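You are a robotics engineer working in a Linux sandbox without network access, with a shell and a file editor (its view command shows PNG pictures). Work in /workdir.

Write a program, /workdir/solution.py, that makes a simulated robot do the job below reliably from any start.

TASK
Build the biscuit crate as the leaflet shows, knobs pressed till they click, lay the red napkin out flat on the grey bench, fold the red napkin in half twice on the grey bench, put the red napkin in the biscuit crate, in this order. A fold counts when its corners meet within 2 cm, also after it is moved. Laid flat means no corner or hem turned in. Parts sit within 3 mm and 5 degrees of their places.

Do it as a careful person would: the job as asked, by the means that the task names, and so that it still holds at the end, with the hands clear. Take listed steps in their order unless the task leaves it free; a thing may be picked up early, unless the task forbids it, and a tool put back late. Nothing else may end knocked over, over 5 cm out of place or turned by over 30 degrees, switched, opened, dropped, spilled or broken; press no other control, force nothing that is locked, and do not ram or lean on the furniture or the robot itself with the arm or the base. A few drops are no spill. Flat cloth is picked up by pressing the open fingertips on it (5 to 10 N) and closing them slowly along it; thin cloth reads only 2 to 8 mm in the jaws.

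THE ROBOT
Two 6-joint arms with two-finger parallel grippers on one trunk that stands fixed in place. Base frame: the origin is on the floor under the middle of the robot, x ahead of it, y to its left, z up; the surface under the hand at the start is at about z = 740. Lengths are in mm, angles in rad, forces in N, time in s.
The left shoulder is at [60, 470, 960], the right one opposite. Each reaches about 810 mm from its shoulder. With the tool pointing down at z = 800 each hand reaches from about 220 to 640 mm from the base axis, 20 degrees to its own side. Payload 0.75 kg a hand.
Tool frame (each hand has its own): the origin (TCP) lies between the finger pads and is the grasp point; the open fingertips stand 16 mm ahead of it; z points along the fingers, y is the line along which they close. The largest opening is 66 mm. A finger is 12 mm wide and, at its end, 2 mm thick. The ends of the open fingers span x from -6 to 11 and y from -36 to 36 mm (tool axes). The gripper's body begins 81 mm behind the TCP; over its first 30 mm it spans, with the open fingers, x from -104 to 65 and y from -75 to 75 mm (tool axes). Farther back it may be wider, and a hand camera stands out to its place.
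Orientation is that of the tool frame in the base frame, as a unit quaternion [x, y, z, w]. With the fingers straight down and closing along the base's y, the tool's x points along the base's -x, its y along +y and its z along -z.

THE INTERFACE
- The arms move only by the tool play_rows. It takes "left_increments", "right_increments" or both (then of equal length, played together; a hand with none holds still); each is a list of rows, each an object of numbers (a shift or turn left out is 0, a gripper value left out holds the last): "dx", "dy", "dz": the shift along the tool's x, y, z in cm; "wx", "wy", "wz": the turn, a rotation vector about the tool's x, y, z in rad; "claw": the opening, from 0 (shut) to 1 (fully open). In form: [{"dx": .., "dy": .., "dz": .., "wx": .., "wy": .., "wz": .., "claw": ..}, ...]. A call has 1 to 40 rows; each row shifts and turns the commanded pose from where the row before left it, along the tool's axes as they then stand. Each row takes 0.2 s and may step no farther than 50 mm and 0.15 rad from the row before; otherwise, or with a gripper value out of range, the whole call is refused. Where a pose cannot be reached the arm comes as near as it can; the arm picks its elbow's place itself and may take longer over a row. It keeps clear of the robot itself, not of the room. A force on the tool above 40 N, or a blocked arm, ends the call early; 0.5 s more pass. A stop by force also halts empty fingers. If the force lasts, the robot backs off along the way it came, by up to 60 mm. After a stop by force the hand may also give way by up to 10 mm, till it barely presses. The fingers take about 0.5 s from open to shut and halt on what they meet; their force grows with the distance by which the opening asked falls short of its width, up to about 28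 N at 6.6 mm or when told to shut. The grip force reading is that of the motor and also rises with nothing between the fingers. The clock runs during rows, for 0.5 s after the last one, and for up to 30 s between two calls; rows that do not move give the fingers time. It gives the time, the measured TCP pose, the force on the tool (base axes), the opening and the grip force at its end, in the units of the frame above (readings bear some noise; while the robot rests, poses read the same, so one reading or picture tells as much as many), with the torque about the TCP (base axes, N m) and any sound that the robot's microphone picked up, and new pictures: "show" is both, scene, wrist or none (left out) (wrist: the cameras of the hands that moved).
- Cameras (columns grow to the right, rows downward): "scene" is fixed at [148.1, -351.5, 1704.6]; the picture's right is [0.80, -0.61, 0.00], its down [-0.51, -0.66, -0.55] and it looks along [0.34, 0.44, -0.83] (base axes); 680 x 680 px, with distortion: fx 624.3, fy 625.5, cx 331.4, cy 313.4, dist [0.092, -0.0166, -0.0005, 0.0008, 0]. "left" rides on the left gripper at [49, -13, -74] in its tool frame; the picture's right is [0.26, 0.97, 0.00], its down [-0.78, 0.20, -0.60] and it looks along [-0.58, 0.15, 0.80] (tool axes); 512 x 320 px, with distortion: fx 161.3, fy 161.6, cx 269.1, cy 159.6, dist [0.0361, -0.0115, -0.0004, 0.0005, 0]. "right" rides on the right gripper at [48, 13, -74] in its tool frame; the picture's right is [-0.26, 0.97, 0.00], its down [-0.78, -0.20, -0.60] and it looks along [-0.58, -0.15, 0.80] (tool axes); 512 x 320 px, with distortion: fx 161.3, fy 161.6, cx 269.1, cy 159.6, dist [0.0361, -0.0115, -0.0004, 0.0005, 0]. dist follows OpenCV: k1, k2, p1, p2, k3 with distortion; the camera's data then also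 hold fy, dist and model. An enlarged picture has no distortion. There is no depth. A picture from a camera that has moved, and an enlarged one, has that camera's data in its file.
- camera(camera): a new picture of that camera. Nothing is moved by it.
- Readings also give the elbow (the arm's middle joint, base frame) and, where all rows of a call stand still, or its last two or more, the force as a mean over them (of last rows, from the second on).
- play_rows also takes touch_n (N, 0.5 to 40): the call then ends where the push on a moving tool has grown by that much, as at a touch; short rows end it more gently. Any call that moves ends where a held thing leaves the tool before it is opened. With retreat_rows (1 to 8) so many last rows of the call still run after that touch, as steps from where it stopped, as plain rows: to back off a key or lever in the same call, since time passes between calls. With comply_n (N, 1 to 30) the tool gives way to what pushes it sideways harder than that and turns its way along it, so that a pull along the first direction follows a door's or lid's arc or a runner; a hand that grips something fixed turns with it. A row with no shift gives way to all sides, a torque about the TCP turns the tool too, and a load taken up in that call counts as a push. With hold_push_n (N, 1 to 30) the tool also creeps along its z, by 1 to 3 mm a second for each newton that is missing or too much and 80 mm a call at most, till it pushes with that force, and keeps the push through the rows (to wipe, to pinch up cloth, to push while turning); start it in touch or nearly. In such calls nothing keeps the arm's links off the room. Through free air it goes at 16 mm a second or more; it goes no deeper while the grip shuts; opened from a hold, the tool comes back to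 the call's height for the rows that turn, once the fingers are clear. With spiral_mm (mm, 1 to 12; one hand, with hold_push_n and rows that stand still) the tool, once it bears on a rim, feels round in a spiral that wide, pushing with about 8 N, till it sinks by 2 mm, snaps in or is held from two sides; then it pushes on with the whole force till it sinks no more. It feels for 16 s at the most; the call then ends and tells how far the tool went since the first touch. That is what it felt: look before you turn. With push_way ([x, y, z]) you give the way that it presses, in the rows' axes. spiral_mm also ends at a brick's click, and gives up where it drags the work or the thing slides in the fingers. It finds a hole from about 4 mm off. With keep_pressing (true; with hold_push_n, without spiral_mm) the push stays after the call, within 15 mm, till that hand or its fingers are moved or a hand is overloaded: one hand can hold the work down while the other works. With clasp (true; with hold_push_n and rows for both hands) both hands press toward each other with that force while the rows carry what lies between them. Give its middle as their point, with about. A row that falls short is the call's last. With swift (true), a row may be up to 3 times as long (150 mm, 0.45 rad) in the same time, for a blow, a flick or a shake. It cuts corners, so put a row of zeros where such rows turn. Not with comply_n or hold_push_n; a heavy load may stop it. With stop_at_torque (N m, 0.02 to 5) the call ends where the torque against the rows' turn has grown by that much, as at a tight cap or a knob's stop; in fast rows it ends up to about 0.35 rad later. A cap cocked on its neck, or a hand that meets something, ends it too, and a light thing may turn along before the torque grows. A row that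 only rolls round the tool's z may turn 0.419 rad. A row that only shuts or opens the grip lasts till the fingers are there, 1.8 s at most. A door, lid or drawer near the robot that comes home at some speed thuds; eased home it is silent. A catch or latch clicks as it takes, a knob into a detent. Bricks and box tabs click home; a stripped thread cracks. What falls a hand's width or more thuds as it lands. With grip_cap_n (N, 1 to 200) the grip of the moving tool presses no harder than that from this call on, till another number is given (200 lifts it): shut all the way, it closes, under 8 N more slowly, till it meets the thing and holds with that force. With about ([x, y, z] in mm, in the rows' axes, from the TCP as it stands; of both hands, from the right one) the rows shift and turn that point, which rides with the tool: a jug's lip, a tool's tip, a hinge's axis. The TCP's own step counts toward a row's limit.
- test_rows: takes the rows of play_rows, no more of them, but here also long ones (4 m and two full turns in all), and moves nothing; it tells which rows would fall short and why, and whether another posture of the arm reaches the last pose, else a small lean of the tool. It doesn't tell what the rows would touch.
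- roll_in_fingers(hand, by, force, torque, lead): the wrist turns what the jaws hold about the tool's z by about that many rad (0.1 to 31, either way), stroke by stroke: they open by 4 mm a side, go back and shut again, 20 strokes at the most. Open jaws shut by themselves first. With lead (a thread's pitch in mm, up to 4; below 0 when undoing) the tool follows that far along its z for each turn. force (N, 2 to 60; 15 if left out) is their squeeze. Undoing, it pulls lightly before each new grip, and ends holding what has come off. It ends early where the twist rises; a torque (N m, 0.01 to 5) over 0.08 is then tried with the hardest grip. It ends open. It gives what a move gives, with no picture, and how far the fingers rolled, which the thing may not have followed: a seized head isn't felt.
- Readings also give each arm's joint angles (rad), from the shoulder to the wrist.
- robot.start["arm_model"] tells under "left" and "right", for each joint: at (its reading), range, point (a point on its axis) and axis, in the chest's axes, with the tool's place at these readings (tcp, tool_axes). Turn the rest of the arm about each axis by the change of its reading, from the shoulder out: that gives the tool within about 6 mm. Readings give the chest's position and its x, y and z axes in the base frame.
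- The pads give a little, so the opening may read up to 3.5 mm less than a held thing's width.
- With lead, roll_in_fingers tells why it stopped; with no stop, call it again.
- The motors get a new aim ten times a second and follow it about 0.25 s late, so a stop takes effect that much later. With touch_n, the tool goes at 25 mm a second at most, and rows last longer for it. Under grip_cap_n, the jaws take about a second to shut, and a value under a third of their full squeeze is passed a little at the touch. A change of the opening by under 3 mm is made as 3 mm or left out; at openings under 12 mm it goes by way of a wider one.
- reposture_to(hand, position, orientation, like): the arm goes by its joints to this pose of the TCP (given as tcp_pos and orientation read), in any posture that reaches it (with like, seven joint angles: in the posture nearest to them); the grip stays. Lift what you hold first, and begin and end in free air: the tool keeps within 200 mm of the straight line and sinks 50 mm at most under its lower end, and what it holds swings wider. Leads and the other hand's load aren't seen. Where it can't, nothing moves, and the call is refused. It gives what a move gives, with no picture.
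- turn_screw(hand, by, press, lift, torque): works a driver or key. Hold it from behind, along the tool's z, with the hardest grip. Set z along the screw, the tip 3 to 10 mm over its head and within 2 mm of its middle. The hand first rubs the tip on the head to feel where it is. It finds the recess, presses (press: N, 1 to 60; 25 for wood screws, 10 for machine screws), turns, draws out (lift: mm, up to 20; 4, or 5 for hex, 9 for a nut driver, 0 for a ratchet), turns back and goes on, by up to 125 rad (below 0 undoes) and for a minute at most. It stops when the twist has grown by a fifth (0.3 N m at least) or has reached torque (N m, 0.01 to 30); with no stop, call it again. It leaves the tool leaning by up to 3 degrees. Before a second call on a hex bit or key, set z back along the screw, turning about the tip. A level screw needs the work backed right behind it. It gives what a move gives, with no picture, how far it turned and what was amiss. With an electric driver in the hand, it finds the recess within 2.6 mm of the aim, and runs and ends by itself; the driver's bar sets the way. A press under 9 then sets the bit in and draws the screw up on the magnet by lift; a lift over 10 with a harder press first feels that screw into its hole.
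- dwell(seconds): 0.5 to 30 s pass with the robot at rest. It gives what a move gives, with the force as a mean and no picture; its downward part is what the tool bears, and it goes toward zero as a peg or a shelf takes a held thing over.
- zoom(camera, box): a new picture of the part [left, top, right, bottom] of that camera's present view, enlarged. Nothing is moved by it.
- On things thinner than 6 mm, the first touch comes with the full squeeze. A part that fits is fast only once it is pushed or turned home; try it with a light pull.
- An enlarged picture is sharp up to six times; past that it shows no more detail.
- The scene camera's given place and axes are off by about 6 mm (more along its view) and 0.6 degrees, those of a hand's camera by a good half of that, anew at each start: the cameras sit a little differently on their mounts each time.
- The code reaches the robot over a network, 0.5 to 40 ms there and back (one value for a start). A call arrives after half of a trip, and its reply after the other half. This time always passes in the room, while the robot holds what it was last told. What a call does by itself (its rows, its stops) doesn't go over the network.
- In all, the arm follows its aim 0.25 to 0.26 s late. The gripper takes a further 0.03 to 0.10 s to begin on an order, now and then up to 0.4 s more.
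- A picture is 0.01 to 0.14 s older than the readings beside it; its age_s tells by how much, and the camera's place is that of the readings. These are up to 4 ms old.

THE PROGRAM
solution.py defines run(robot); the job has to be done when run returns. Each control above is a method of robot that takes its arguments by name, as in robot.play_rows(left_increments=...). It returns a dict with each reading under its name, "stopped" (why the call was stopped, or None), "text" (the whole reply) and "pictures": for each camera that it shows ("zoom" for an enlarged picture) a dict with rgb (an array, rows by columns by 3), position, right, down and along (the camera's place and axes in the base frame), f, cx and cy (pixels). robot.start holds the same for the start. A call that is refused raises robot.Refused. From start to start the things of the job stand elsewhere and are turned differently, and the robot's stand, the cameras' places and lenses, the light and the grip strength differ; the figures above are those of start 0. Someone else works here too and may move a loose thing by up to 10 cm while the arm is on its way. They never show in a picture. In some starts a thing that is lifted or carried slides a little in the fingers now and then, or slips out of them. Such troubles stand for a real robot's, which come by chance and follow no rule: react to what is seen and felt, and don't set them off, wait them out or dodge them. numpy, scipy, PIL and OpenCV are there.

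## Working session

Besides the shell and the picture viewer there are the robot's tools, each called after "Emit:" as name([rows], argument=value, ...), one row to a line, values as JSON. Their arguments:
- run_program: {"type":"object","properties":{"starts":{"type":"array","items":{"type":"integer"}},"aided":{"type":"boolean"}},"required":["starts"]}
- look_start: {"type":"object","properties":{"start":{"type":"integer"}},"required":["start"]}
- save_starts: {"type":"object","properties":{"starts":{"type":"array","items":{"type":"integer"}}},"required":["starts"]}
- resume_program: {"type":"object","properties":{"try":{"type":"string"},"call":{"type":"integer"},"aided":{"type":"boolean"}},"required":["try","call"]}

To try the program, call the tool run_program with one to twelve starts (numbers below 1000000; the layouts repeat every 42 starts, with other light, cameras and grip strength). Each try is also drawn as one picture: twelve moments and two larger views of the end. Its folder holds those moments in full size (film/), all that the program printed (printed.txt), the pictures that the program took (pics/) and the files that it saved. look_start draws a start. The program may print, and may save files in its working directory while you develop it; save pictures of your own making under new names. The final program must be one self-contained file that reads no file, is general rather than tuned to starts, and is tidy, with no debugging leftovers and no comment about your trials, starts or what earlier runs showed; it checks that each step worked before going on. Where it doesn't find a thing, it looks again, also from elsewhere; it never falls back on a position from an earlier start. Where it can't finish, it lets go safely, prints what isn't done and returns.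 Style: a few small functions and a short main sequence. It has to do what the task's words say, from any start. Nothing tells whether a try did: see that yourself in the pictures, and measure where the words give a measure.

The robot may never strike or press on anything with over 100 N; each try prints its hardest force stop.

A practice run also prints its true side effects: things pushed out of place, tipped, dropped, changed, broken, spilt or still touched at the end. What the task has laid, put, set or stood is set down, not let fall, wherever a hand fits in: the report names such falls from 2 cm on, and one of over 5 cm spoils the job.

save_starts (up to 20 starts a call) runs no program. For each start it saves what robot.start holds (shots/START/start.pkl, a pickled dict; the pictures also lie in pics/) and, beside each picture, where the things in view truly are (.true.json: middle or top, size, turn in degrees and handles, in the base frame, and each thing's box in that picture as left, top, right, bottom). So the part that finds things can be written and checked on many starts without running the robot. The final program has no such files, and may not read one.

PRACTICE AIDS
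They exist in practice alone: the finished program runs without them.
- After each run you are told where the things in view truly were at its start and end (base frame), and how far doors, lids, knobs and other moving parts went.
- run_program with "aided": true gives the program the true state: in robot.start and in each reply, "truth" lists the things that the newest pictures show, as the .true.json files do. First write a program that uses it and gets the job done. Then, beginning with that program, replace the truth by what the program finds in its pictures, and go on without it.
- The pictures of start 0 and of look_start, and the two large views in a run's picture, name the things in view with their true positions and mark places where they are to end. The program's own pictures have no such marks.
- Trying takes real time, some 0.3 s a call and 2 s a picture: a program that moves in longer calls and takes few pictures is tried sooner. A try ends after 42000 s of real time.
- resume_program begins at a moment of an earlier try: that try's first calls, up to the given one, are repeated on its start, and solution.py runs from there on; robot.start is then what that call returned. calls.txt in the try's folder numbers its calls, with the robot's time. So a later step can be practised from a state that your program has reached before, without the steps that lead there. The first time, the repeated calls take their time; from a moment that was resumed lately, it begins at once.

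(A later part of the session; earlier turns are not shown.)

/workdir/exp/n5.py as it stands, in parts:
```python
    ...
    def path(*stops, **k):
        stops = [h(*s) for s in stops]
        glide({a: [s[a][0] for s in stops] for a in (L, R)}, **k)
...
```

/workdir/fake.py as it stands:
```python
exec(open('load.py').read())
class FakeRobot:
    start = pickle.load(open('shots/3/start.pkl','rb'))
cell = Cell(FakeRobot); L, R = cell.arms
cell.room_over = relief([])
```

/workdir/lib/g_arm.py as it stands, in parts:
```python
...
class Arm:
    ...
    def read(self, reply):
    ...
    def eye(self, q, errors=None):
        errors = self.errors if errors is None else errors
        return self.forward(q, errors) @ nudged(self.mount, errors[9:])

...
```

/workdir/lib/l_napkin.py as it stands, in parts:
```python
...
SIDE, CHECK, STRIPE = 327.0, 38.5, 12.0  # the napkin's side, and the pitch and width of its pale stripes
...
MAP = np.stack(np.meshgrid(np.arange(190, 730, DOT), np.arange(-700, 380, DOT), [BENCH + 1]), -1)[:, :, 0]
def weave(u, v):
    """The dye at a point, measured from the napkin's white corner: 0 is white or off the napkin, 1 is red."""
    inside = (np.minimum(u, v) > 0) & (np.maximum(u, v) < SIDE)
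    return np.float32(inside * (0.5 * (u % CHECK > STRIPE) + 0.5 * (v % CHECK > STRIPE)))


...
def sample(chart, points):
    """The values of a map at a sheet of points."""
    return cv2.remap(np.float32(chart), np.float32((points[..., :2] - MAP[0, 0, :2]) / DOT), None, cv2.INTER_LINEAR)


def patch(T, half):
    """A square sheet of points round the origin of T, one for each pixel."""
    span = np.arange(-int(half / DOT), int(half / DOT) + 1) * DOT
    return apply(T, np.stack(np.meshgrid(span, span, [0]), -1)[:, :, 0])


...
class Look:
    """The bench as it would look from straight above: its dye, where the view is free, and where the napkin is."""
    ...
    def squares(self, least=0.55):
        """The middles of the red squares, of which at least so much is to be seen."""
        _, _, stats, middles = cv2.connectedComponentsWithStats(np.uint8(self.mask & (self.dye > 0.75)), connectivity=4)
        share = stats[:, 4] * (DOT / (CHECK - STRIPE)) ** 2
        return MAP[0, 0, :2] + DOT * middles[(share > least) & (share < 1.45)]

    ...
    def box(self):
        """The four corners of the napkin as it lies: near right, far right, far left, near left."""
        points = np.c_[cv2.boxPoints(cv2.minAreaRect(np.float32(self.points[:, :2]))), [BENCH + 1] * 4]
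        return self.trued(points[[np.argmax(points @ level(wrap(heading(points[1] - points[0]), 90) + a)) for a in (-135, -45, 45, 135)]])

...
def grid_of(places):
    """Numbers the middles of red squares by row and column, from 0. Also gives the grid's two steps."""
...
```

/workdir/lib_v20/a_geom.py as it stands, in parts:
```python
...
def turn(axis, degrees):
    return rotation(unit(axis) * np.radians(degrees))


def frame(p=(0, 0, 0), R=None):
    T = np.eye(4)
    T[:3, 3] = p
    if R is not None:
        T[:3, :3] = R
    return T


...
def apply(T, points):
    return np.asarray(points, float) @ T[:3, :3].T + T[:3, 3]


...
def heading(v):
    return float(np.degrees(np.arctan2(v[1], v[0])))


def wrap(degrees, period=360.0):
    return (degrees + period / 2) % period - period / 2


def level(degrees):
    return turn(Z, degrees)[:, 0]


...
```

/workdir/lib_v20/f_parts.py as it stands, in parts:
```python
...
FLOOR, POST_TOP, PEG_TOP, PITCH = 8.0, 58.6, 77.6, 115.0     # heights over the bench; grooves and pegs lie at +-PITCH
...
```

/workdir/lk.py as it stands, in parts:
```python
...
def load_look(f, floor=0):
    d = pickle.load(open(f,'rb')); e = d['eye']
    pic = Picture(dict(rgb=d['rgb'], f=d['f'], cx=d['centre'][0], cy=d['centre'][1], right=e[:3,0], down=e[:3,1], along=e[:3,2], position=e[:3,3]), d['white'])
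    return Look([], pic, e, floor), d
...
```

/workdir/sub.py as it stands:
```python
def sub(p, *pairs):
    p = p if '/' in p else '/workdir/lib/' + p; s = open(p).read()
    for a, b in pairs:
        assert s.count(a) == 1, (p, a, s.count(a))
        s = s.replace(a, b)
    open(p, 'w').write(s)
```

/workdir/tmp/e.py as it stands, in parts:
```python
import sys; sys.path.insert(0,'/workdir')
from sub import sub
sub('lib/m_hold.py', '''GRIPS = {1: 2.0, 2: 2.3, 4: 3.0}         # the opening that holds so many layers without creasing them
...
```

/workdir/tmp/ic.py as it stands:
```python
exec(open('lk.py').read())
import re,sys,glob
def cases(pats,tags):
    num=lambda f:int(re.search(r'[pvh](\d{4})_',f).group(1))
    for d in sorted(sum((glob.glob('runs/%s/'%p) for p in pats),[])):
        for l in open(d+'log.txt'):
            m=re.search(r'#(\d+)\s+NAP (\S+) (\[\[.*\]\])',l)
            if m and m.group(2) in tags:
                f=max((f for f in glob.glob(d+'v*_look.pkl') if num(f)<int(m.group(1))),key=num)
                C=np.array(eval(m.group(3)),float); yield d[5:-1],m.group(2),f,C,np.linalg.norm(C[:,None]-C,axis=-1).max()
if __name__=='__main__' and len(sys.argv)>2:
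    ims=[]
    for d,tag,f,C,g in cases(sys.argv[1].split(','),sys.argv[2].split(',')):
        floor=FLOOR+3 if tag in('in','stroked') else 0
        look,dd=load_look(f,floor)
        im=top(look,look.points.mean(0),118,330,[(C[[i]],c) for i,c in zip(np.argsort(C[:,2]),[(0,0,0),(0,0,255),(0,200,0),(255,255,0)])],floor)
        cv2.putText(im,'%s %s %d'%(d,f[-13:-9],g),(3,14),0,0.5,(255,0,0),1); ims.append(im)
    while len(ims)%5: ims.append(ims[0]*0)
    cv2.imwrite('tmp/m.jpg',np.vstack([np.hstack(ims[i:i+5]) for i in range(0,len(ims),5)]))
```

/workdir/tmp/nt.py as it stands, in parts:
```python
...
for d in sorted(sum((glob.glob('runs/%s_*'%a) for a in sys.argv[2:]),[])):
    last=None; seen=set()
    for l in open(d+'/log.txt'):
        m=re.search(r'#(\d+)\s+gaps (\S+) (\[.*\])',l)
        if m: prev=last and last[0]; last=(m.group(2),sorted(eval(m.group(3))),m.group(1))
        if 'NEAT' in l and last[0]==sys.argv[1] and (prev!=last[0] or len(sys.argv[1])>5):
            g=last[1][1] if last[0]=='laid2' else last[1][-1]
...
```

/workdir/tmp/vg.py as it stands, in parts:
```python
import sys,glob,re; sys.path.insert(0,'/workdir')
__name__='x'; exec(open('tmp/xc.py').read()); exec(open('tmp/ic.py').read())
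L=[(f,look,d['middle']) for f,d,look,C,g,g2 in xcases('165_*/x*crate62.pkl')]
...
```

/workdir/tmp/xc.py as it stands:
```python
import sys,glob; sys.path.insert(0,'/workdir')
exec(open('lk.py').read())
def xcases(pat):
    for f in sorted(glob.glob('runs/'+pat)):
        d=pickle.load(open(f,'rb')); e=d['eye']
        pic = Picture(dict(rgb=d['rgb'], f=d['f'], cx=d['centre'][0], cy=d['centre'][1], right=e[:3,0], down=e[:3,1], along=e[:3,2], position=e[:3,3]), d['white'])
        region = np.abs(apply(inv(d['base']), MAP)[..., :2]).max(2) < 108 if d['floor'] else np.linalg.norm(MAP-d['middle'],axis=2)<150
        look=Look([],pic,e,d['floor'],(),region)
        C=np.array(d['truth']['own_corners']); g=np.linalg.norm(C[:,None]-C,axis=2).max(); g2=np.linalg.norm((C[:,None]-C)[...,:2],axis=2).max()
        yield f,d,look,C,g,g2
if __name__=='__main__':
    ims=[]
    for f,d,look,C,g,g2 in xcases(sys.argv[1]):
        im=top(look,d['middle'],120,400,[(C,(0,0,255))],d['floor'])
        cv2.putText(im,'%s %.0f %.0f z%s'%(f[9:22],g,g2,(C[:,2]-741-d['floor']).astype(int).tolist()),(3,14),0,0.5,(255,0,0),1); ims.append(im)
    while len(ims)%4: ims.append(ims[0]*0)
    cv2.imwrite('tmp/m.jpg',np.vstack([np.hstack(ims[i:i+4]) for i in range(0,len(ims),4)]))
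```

View /workdir/tmp/m.jpg

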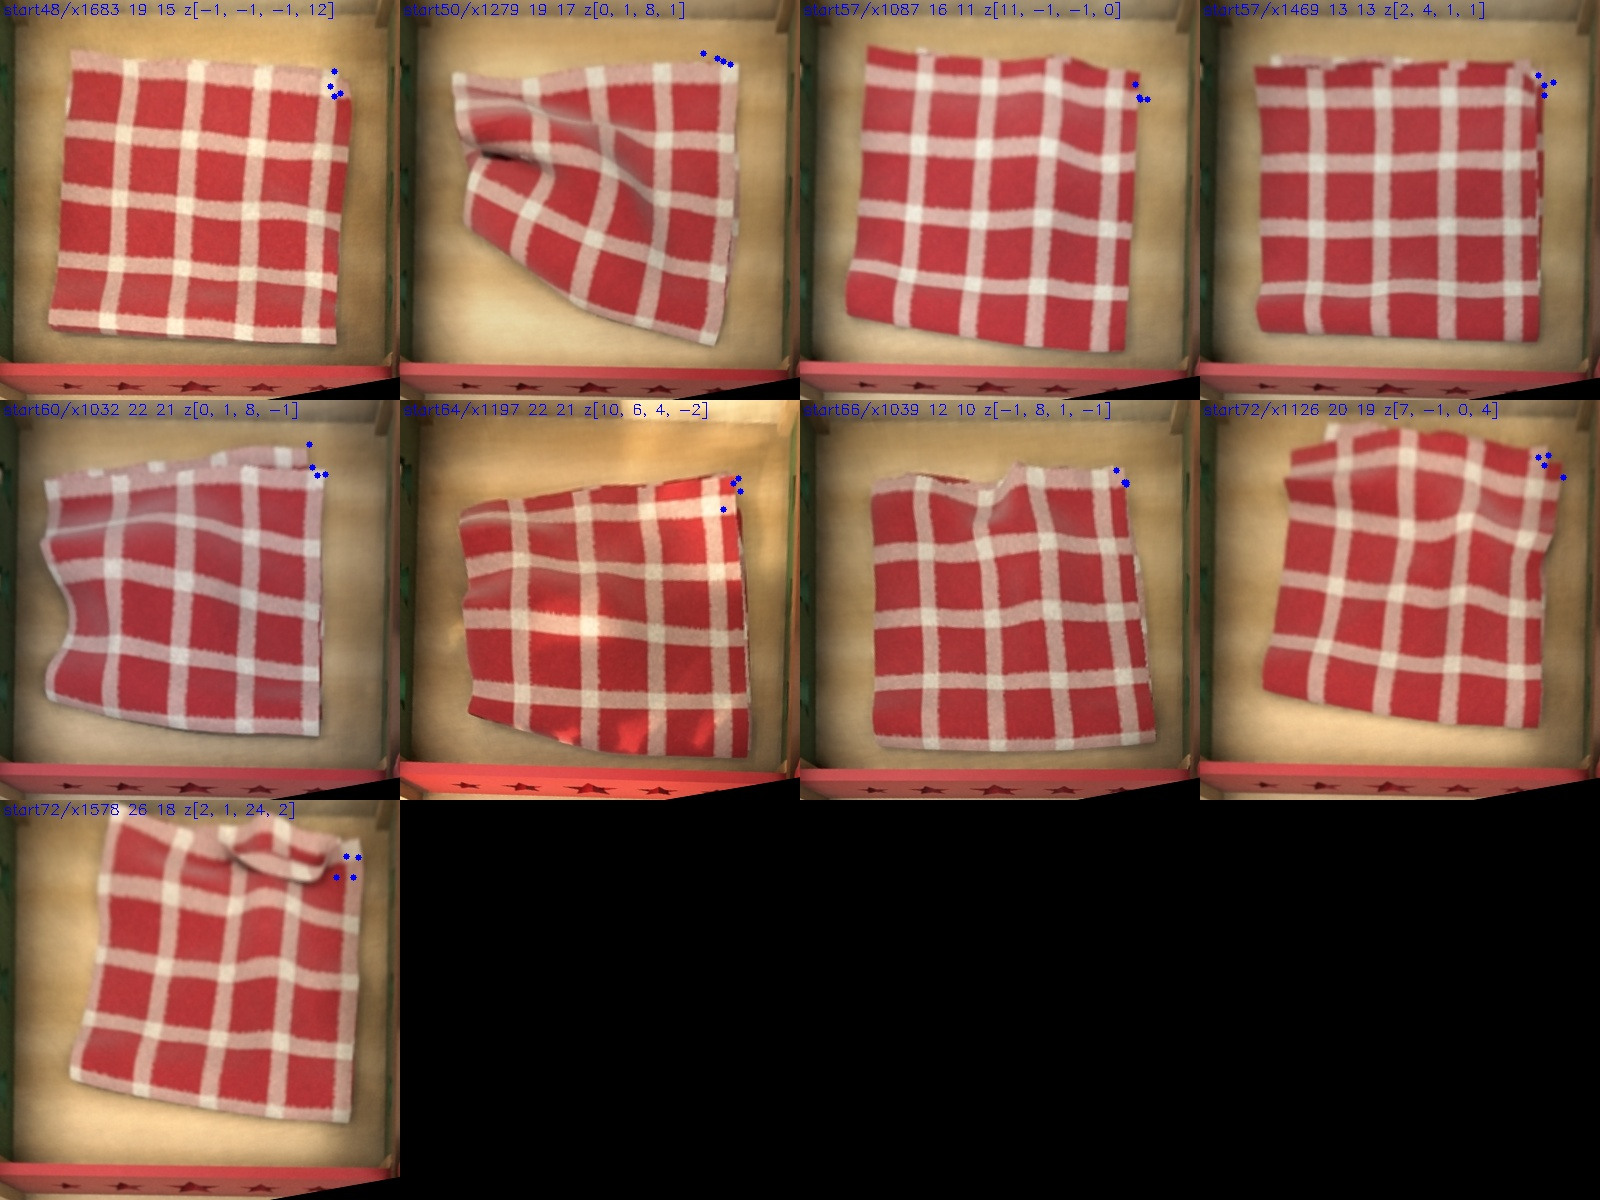

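```bash
cd /workdir; sed -i "s/^from sub import sub$/from sub import sub as _s\nsub=lambda p,a,b:_s(p,(a,b))/" tmp/e.py; python3 tmp/e.py; cat > tmp/vf.py <<'EOF'
import sys,glob,re; sys.path.insert(0,'/workdir')
argv=sys.argv; sys.argv=sys.argv[:1]
__name__='x'; exec(open('tmp/xc.py').read()); exec(open('tmp/ic.py').read())
def feats(look):
    places=look.squares(0.42)
    if len(places)<8: return 'few',np.zeros((250,250,3),np.uint8)
    numbers,steps=grid_of(places); bends=places-numbers@steps
    off=np.linalg.norm(bends-np.median(bends,0),axis=1); regular=len(np.unique(numbers[off<9],axis=0))
    corners=look.box(); ex=np.sort(np.linalg.norm(corners-np.roll(corners,1,axis=0),axis=1))-SIDE/2
    places=look.squares(0.7)
    if len(places)<5: return 'few',np.zeros((250,250,3),np.uint8)
    h=wrap(heading(steps[0]),90)
    c=places[np.argmax(places@level(h-45)[:2])]
    local=patch(np.eye(4),62); res=[]
    for twist in range(-12,13,3):
        T=frame([*c,741],turn(Z,h-90+twist)); dye=sample(look.dye,apply(T,local))
        for ends in itertools.product((25.25,32.25),repeat=2):
            uv=[np.where(e<30,e-local[...,i],SIDE-e+local[...,i]) for i,e in enumerate(ends)]
            pat=cv2.GaussianBlur(weave(*uv),(0,0),1.0); beyond=local[...,:2]-ends
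            w=(beyond.max(-1)<0)&(local[...,:2].min(-1)>-20)
            res.append((np.sqrt(((dye-pat)[w]**2).mean())-0.0015*(sum(ends)-50.5),ends,beyond,dye,twist))
    d,ends,beyond,dye,twist=min(res,key=lambda r:r[0])
    near=(dye>0.25)&(local[...,:2].min(-1)>-5)
    reach=np.percentile(beyond[near],99.5,axis=0)
    im=cv2.cvtColor(cv2.resize(np.uint8(255*dye),(250,250),interpolation=cv2.INTER_NEAREST),8)
    cv2.rectangle(im,(0,0),tuple(int(125+e*2.01) for e in ends),(0,0,255),1)
    return 'n %d reg %d bend %s box %s differs %.2f ends %s tw %d reach %s'%(len(places),regular,np.sort(off)[-4:].round(),ex.round(),d,np.round(ends),twist,reach.round()),im
rows=[]
if argv[1]!='-':
  for f,d,look,C,g,g2 in xcases(argv[1]):
    t,im=feats(look); rows.append((g,'%s %2.0f %2.0f %s'%(f[9:22],g,g2,t),im))
if len(argv)>2:
  for d,tag,f,C,g in cases(argv[2].split(','),argv[3].split(',')):
    look,dd=load_look(f,FLOOR+3); t,im=feats(look)
    rows.append((g,'%s %s %s %2.0f %2.0f %s'%(d,tag[:2],f[-13:-9],g,np.linalg.norm((C[:,None]-C)[...,:2],axis=2).max(),t),im))
rows.sort(key=lambda r:r[0]); ims=[]
for i,r in enumerate(rows):
    print(i,r[1]); cv2.putText(r[2],'%d: %.0f'%(i,r[0]),(3,240),0,0.6,(0,255,255),1); ims.append(r[2])
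while len(ims)%6: ims.append(ims[0]*0)
cv2.imwrite('tmp/m.jpg',np.vstack([np.hstack(ims[i:i+6]) for i in range(0,len(ims),6)]))
EOF
cat lk.py; python3 tmp/vf.py '165*/x*crate62.pkl' '165_*' stroked
```

```text
exec(open('fake.py').read())
def load_look(f, floor=0):
    d = pickle.load(open(f,'rb')); e = d['eye']
    pic = Picture(dict(rgb=d['rgb'], f=d['f'], cx=d['centre'][0], cy=d['centre'][1], right=e[:3,0], down=e[:3,1], along=e[:3,2], position=e[:3,3]), d['white'])
    return Look([], pic, e, floor), d
def top(look, middle, h, n=600, marks=(), floor=0):
    xs = middle[0] + np.linspace(h, -h, n); ys = middle[1] + np.linspace(h, -h, n)
    Pp = np.stack(np.broadcast_arrays(xs[:, None], ys[None, :], 741.+floor), -1)
    im = cv2.remap(look.picture.rgb, (look.picture.project(Pp, look.eye) - 0.5).astype(np.float32), None, cv2.INTER_LINEAR)
    px = lambda p: (int((middle[1] + h - p[1]) * (n - 1) / (2 * h)), int((middle[0] + h - p[0]) * (n - 1) / (2 * h)))
    for pts, col in marks:
        for p in pts: cv2.circle(im, px(p), 3, col, -1 if len(pts) < 70 else 1)
    return im[..., ::-1].copy()
0 start66/x1039 12 10 n 16 reg 16 bend [3. 4. 4. 5.] box [-6. -6. -6.  8.] differs 0.15 ends [32. 25.] tw 0 reach [1. 2.]
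1 165_start66 st 1033 12 10 n 17 reg 17 bend [ 4.  5.  5. 16.] box [ 36.  37. 153. 154.] differs 0.14 ends [32. 25.] tw 0 reach [1. 2.]
2 start57/x1469 13 13 n 16 reg 22 bend [ 7.  7.  8. 11.] box [-0.  7.  7. 11.] differs 0.10 ends [32. 32.] tw 0 reach [5. 8.]
3 165_start57 st 1463 13 13 n 17 reg 21 bend [ 8.  8. 10. 15.] box [ 43.  48. 157. 160.] differs 0.10 ends [32. 32.] tw 0 reach [5. 8.]
4 start57/x1087 16 11 n 16 reg 20 bend [6. 7. 7. 7.] box [ 4.  9.  9. 25.] differs 0.13 ends [32. 32.] tw 0 reach [1. 7.]
5 165_start57 st 1081 16 11 n 17 reg 20 bend [6. 6. 7. 8.] box [ 49.  50. 157. 160.] differs 0.12 ends [32. 32.] tw 0 reach [1. 7.]
6 start48/x1683 19 15 n 16 reg 17 bend [3. 3. 4. 7.] box [ 9. 11. 12. 19.] differs 0.15 ends [32. 25.] tw 0 reach [4. 5.]
7 165_start48 st 1677 19 15 n 18 reg 17 bend [ 4.  7. 13. 20.] box [ 47.  47. 160. 161.] differs 0.15 ends [32. 25.] tw 0 reach [4. 5.]
8 start50/x1279 19 17 n 12 reg 9 bend [13. 14. 15. 18.] box [-14.   6.  20.  21.] differs 0.15 ends [25. 25.] tw 12 reach [-1.  0.]
9 165_start50 st 1273 19 17 n 12 reg 9 bend [11. 15. 16. 16.] box [-5.  1.  4.  6.] differs 0.14 ends [25. 25.] tw 9 reach [-1.  2.]
10 start72/x1126 20 19 n 14 reg 16 bend [ 3.  3.  6. 10.] box [2. 2. 7. 8.] differs 0.17 ends [25. 25.] tw 0 reach [36.  9.]
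11 165_start72 st 1120 20 19 n 14 reg 16 bend [ 3.  4.  5. 10.] box [1. 2. 7. 8.] differs 0.15 ends [25. 32.] tw 0 reach [36.  4.]
12 start60/x1032 22 21 n 12 reg 13 bend [ 5.  8.  9. 14.] box [ 2. 21. 31. 51.] differs 0.13 ends [25. 25.] tw 3 reach [-1. 12.]
13 165_start60 st 1026 22 21 n 12 reg 13 bend [ 8.  8.  9. 11.] box [-19.   0.   3.   4.] differs 0.13 ends [25. 25.] tw 0 reach [-3. 12.]
14 start64/x1197 22 21 n 14 reg 16 bend [ 7. 10. 10. 11.] box [ 6.  8. 22. 39.] differs 0.12 ends [32. 32.] tw 6 reach [2. 5.]
15 165_start64 st 1191 22 21 n 17 reg 17 bend [11. 12. 16. 18.] box [  7.  35. 150. 159.] differs 0.11 ends [32. 32.] tw 6 reach [2. 7.]
16 start72/x1578 26 18 n 15 reg 15 bend [3. 3. 4. 6.] box [-7. -5.  4.  7.] differs 0.24 ends [25. 25.] tw -12 reach [-4.  3.]
17 165_start72 st 1572 26 18 n 15 reg 15 bend [3. 3. 4. 6.] box [-6. -6.  4.  7.] differs 0.23 ends [25. 25.] tw -12 reach [36. 23.]
```

View /workdir/tmp/m.jpg

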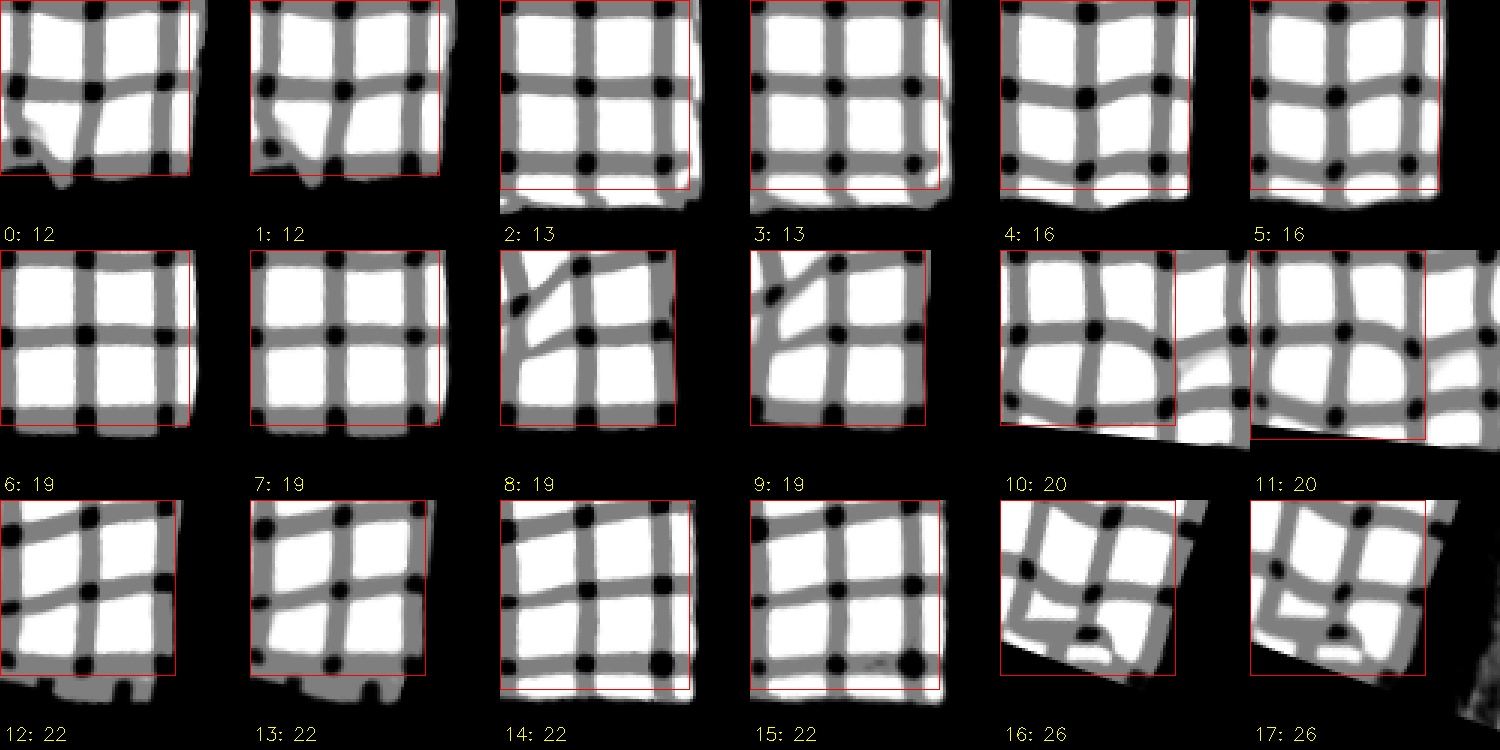

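```bash
cd /workdir; python3 - <<'EOF'
s=open('lk.py').read()
s=s.replace("    return Look([], pic, e, floor), d","    off = MAP[..., :2] - np.array(d['middle'])[:2]\n    return Look([], pic, e, floor, (), (np.abs(off).max(2) < 108) & (off[..., 0] > -92) if floor else True), d")
open('lk.py','w').write(s)
EOF
python3 tmp/vf.py - '158_*,159_*,16[0-5]_*' stroked,in; ls runs | grep -E '^(159|16[0-4])' | tr '\n' ' '
```

```text
0 163_start78 in 0975  7  6 n 16 reg 20 bend [5. 5. 7. 7.] box [ 0.  7.  9. 15.] differs 0.14 ends [25. 32.] tw 0 reach [-1. 10.]
1 165_start66 in 1016 10  9 n 16 reg 16 bend [ 4.  5.  6. 17.] box [-8.  2.  7.  7.] differs 0.16 ends [32. 25.] tw 0 reach [2. 3.]
2 165_start66 st 1033 12 10 n 16 reg 16 bend [3. 4. 4. 5.] box [-6.  5.  6.  8.] differs 0.14 ends [32. 25.] tw 0 reach [1. 2.]
3 165_start57 st 1463 13 13 n 16 reg 21 bend [ 6.  8.  8. 11.] box [ 7.  9.  9. 11.] differs 0.10 ends [32. 32.] tw 0 reach [5. 8.]
4 165_start57 st 1081 16 11 n 16 reg 19 bend [5. 6. 7. 8.] box [ 3.  9. 12. 12.] differs 0.12 ends [32. 32.] tw 0 reach [1. 7.]
5 165_start57 in 1446 16  9 n 17 reg 20 bend [ 6.  6.  8. 18.] box [ 8.  8.  9. 11.] differs 0.44 ends [25. 32.] tw 12 reach [-10.  29.]
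6 161_start78 in 0971 16 11 n 9 reg 7 bend [13. 16. 17. 21.] box [-7.  3.  4. 11.] differs 0.21 ends [32. 32.] tw -9 reach [20. 29.]
7 165_start57 in 1064 17 12 n 16 reg 20 bend [4. 6. 7. 8.] box [ 3.  4.  6. 11.] differs 0.13 ends [32. 32.] tw 0 reach [1. 8.]
8 162_start78 in 0975 18 12 n 16 reg 20 bend [6. 6. 7. 8.] box [3. 5. 7. 8.] differs 0.12 ends [25. 32.] tw -3 reach [ 3. 10.]
9 165_start48 st 1677 19 15 n 16 reg 17 bend [3. 3. 4. 7.] box [5. 7. 8. 9.] differs 0.15 ends [32. 25.] tw 0 reach [4. 5.]
10 165_start50 st 1273 19 17 n 12 reg 9 bend [11. 15. 16. 16.] box [-6.  1.  3.  6.] differs 0.14 ends [25. 25.] tw 9 reach [-1.  2.]
11 158_start83 st 1189 20 19 n 10 reg 12 bend [ 6.  6.  8. 10.] box [-18.   2.   6.   9.] differs 0.12 ends [32. 32.] tw 3 reach [ 4. 29.]
12 158_start83 in 1172 20 18 n 10 reg 12 bend [ 6.  7.  8. 10.] box [-18.   2.   6.   9.] differs 0.12 ends [32. 32.] tw 3 reach [ 5. 29.]
13 165_start48 in 1660 20 16 n 16 reg 17 bend [2. 2. 4. 8.] box [5. 6. 7. 8.] differs 0.13 ends [32. 25.] tw -3 reach [3. 8.]
14 165_start72 st 1120 20 19 n 14 reg 16 bend [ 3.  4.  5. 10.] box [1. 2. 7. 8.] differs 0.15 ends [25. 32.] tw 0 reach [36.  4.]
15 164_start78 in 0975 21 16 n 16 reg 20 bend [6. 6. 7. 7.] box [3. 4. 5. 6.] differs 0.13 ends [25. 32.] tw 0 reach [ 2. 10.]
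16 165_start60 st 1026 22 21 n 12 reg 13 bend [ 8.  8.  9. 11.] box [-19.   0.   3.   4.] differs 0.13 ends [25. 25.] tw 0 reach [-3. 12.]
17 165_start64 st 1191 22 21 n 15 reg 15 bend [ 6.  9. 11. 12.] box [-21.   4.   6.   7.] differs 0.11 ends [32. 32.] tw 6 reach [2. 7.]
18 165_start60 in 1009 23 19 n 12 reg 14 bend [ 7.  8.  8. 12.] box [-20.   2.   2.   3.] differs 0.15 ends [25. 25.] tw 3 reach [-1. 14.]
19 165_start50 in 1256 23 18 n 12 reg 8 bend [13. 14. 16. 19.] box [-3. -2.  6.  7.] differs 0.16 ends [25. 25.] tw 12 reach [-1.  3.]
20 158_start78 st 0990 24 22 n 14 reg 17 bend [ 8.  8.  9. 10.] box [2. 7. 8. 9.] differs 0.15 ends [25. 32.] tw 3 reach [15. 13.]
21 158_start78 in 0973 25 23 n 14 reg 17 bend [ 8.  9.  9. 10.] box [-3.  3.  6.  7.] differs 0.14 ends [25. 32.] tw 3 reach [15. 16.]
22 165_start72 st 1572 26 18 n 15 reg 15 bend [3. 3. 4. 6.] box [-6. -6.  4.  7.] differs 0.23 ends [25. 25.] tw -12 reach [-4.  3.]
23 165_start64 in 1174 28 13 n 15 reg 15 bend [10. 13. 13. 15.] box [-17.   3.   7.   8.] differs 0.15 ends [32. 32.] tw 9 reach [4. 9.]
24 165_start72 in 1103 28 23 n 14 reg 12 bend [14. 14. 14. 18.] box [2. 3. 6. 7.] differs 0.24 ends [25. 25.] tw -3 reach [  7. -10.]
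25 159_start78 in 0988 30 24 n 16 reg 17 bend [ 8.  9.  9. 10.] box [ 1.  6.  7. 10.] differs 0.13 ends [25. 32.] tw 0 reach [8. 8.]
26 160_start78 in 0971 33 26 n 16 reg 18 bend [ 8.  9.  9. 11.] box [ 1.  2.  6. 11.] differs 0.15 ends [25. 32.] tw 0 reach [12. 11.]
27 165_start72 in 1555 36 26 n 14 reg 15 bend [4. 5. 5. 9.] box [-6.  1.  5. 16.] differs 0.27 ends [25. 25.] tw -12 reach [0. 5.]
28 158_start68 st 1109 37 35 n 15 reg 17 bend [4. 5. 6. 6.] box [-9.  2.  8.  9.] differs 0.14 ends [32. 25.] tw 0 reach [11. 11.]
29 158_start68 in 1092 38 37 n 15 reg 17 bend [5. 6. 6. 7.] box [-10.   4.   9.   9.] differs 0.17 ends [32. 25.] tw 0 reach [13. 15.]
30 158_start56 in 1187 43 40 n 13 reg 14 bend [ 7.  8. 10. 15.] box [-16.   4.   8.  24.] differs 0.17 ends [32. 32.] tw -3 reach [16. 11.]
31 158_start56 st 1204 46 43 n 13 reg 14 bend [ 7. 10. 15. 16.] box [-14.   2.  18.  20.] differs 0.18 ends [32. 32.] tw -6 reach [17. 10.]
32 158_start71 in 1207 225 224 n 12 reg 10 bend [12. 14. 16. 22.] box [-26.  -2.  10.  28.] differs 0.16 ends [25. 32.] tw 0 reach [11.  4.]
33 158_start71 st 1224 228 228 n 13 reg 12 bend [12. 13. 13. 19.] box [-20.  -2.  10.  31.] differs 0.13 ends [25. 32.] tw 0 reach [11.  5.]
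159_start78 160_start78 161_start78 162_start78 163_start78 164_start78 
```

View /workdir/tmp/m.jpg

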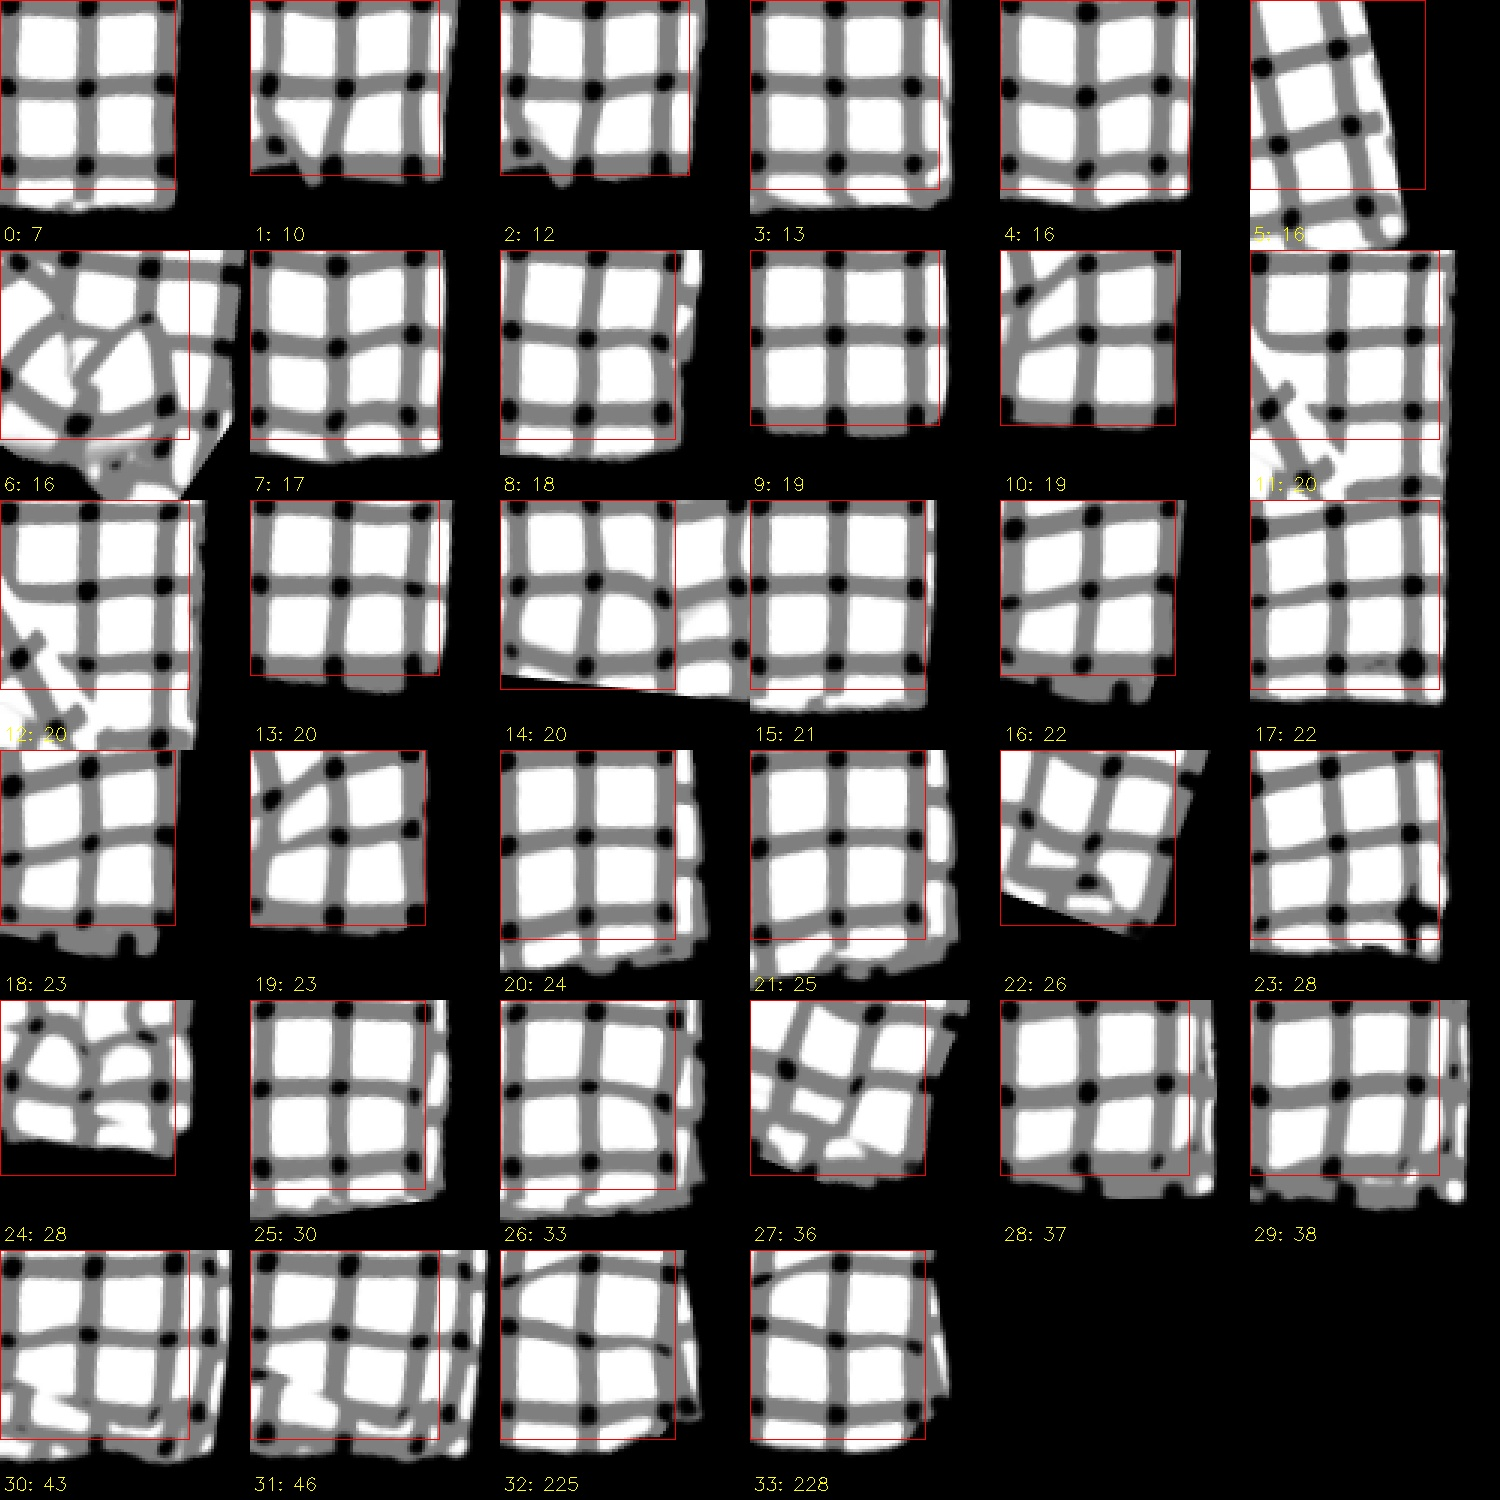

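```bash
cd /workdir; sed -i 's/look,dd=load_look(f,FLOOR+3); t,im=feats(look)/look,dd=load_look(f,FLOOR+3 if tag in("in","stroked") else 0); t,im=feats(look)/' tmp/vf.py; python3 - <<'EOF'
s=open('tmp/vf.py').read()
s=s.replace("  for d,tag,f,C,g in cases(argv[2].split(','),argv[3].split(',')):\n","  last=None\n  for d,tag,f,C,g in cases(argv[2].split(','),argv[3].split(',')):\n    n=int(f[-13:-9]); skip=tag=='laid4' and last and last[0]==d and n-last[1]<110; last=d,n\n    if skip: continue\n")
open('tmp/vf.py','w').write(s)
EOF
python3 tmp/vf.py '165*/x*bench62.pkl' '158_*,165_*' laid4
```

```text
0 start57/x1369  6  6 n 16 reg 22 bend [6. 7. 8. 8.] box [ 6.  8. 10. 10.] differs 0.10 ends [32. 32.] tw 3 reach [5. 8.]
1 158_start78 la 0876 13  6 n 16 reg 16 bend [ 2.  2.  3. 11.] box [0. 6. 6. 8.] differs 0.15 ends [25. 32.] tw 0 reach [2. 3.]
2 165_start50 la 1112 13 13 n 15 reg 16 bend [4. 4. 5. 6.] box [ 3.  8.  8. 13.] differs 0.16 ends [25. 25.] tw 0 reach [3. 0.]
3 158_start71 la 1099 14 12 n 16 reg 17 bend [3. 3. 5. 7.] box [ 5.  7. 10. 15.] differs 0.13 ends [32. 32.] tw 3 reach [ 7. 13.]
4 start50/x1175 14 13 n 14 reg 14 bend [3. 4. 4. 5.] box [ 4.  8. 12. 12.] differs 0.15 ends [25. 25.] tw 3 reach [6. 2.]
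5 start66/x0931 15 15 n 14 reg 17 bend [7. 7. 7. 7.] box [ 2.  4.  4. 12.] differs 0.12 ends [32. 25.] tw 6 reach [10.  3.]
6 165_start66 la 0900 15 15 n 11 reg 10 bend [ 7.  9. 13. 17.] box [-4.  7.  8. 16.] differs 0.13 ends [32. 25.] tw 6 reach [11.  6.]
7 start57/x0987 16 13 n 16 reg 16 bend [4. 6. 7. 9.] box [ 2.  9. 12. 14.] differs 0.12 ends [32. 32.] tw 6 reach [7. 8.]
8 start72/x1024 16 13 n 17 reg 17 bend [ 3.  4.  5. 19.] box [ 3.  7.  8. 10.] differs 0.12 ends [32. 32.] tw 3 reach [ 2. 10.]
9 158_start83 la 1070 17 14 n 16 reg 16 bend [ 7.  7. 11. 17.] box [4. 6. 7. 8.] differs 0.37 ends [32. 25.] tw 3 reach [ 12. -14.]
10 start64/x1095 17 15 n 16 reg 16 bend [2. 2. 3. 4.] box [ 6. 10. 13. 13.] differs 0.14 ends [32. 32.] tw 6 reach [14. 10.]
11 165_start57 la 0959 18 13 n 16 reg 17 bend [ 6.  7.  9. 12.] box [-1.  6. 13. 14.] differs 0.13 ends [32. 32.] tw 6 reach [8. 8.]
12 165_start57 la 1341 18 11 n 17 reg 19 bend [ 8.  9.  9. 18.] box [ 4.  8. 11. 12.] differs 0.17 ends [32. 25.] tw 3 reach [ 7. 15.]
13 158_start68 la 0978 19 16 n 16 reg 16 bend [5. 6. 7. 7.] box [ 0.  7.  8. 15.] differs 0.18 ends [32. 25.] tw 9 reach [10.  8.]
14 start48/x1571 19 18 n 16 reg 16 bend [3. 3. 4. 4.] box [ 7.  7.  9. 15.] differs 0.12 ends [32. 25.] tw 0 reach [4. 9.]
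15 165_start72 la 0993 19 13 n 17 reg 18 bend [3. 4. 8. 8.] box [ 3.  7.  8. 11.] differs 0.12 ends [32. 32.] tw 6 reach [ 4. 10.]
16 165_start64 la 1064 19 16 n 16 reg 17 bend [3. 4. 4. 4.] box [ 8. 14. 16. 17.] differs 0.17 ends [32. 25.] tw 9 reach [20. 18.]
17 start72/x1476 21 19 n 16 reg 16 bend [3. 3. 3. 6.] box [1. 6. 9. 9.] differs 0.18 ends [25. 25.] tw 9 reach [2. 5.]
18 158_start56 la 1090 22 21 n 16 reg 16 bend [3. 5. 5. 6.] box [ 2.  7.  8. 11.] differs 0.17 ends [32. 32.] tw 0 reach [8. 8.]
19 165_start60 la 0892 22 21 n 16 reg 16 bend [5. 5. 6. 6.] box [0. 5. 7. 9.] differs 0.24 ends [25. 32.] tw -3 reach [0. 6.]
20 165_start48 la 1532 24 20 n 14 reg 15 bend [ 5.  8. 12. 15.] box [ 5.  8. 10. 17.] differs 0.15 ends [32. 25.] tw 0 reach [ 5. 12.]
21 165_start72 la 1445 24 19 n 15 reg 16 bend [4. 4. 4. 7.] box [1. 6. 6. 8.] differs 0.21 ends [25. 25.] tw 12 reach [5. 5.]
22 start60/x0920 24 24 n 16 reg 16 bend [3. 3. 4. 5.] box [ 5.  6.  7. 11.] differs 0.18 ends [25. 25.] tw 3 reach [ 3. 14.]
23 158_start47 la 1201 25 16 n 16 reg 16 bend [3. 3. 3. 5.] box [-4.  1.  8.  8.] differs 0.17 ends [25. 25.] tw 6 reach [3. 2.]
24 158_start74 la 0915 26 26 n 16 reg 16 bend [3. 3. 4. 4.] box [ 1.  5.  8. 14.] differs 0.14 ends [25. 25.] tw 3 reach [12. 10.]
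25 158_start78 la 1379 27 21 n 16 reg 16 bend [2. 3. 3. 4.] box [4. 6. 6. 9.] differs 0.24 ends [25. 25.] tw 0 reach [-3. 11.]
26 165_start53 la 1324 28 26 n 17 reg 16 bend [ 7.  8. 10. 19.] box [ 3.  8.  8. 11.] differs 0.13 ends [25. 32.] tw 0 reach [-1. 20.]
27 165_start64 la 1565 31 31 n 10 reg 14 bend [5. 5. 6. 9.] box [ 4. 11. 11. 20.] differs 0.14 ends [32. 25.] tw 3 reach [17. 21.]
28 158_start68 la 1386 32 32 n 16 reg 16 bend [ 7.  7.  8. 10.] box [ 5.  7.  9. 21.] differs 0.12 ends [25. 32.] tw 3 reach [ 2. 26.]
29 165_start53 la 1022 35 33 n 15 reg 16 bend [ 5.  7. 14. 21.] box [ 1.  7.  7. 10.] differs 0.23 ends [25. 32.] tw 12 reach [ 6. -0.]
30 165_start48 la 1207 37 32 n 13 reg 12 bend [ 5.  6.  9. 12.] box [ 3.  8. 13. 14.] differs 0.11 ends [32. 32.] tw 9 reach [13. 29.]
31 158_start71 la 0787 39 38 n 12 reg 12 bend [ 7.  8.  9. 13.] box [ 3.  3.  4. 10.] differs 0.22 ends [25. 25.] tw 12 reach [30. -9.]
32 165_start60 la 1454 40 31 n 15 reg 15 bend [3. 4. 5. 5.] box [ 6.  7.  7. 19.] differs 0.15 ends [32. 32.] tw -3 reach [29.  7.]
33 165_start79 la 1394 42 42 n 16 reg 17 bend [5. 6. 7. 8.] box [-9.  4. 12. 32.] differs 0.12 ends [25. 32.] tw 3 reach [-1. 24.]
34 165_start66 la 1442 64 57 n 15 reg 13 bend [12. 13. 19. 20.] box [-0. 17. 20. 21.] differs 0.24 ends [25. 32.] tw 9 reach [-4. 28.]
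35 165_start79 la 1104 157 157 n 14 reg 10 bend [11. 14. 15. 18.] box [-1.  8. 10. 12.] differs 0.10 ends [25. 32.] tw 3 reach [-1.  4.]
```

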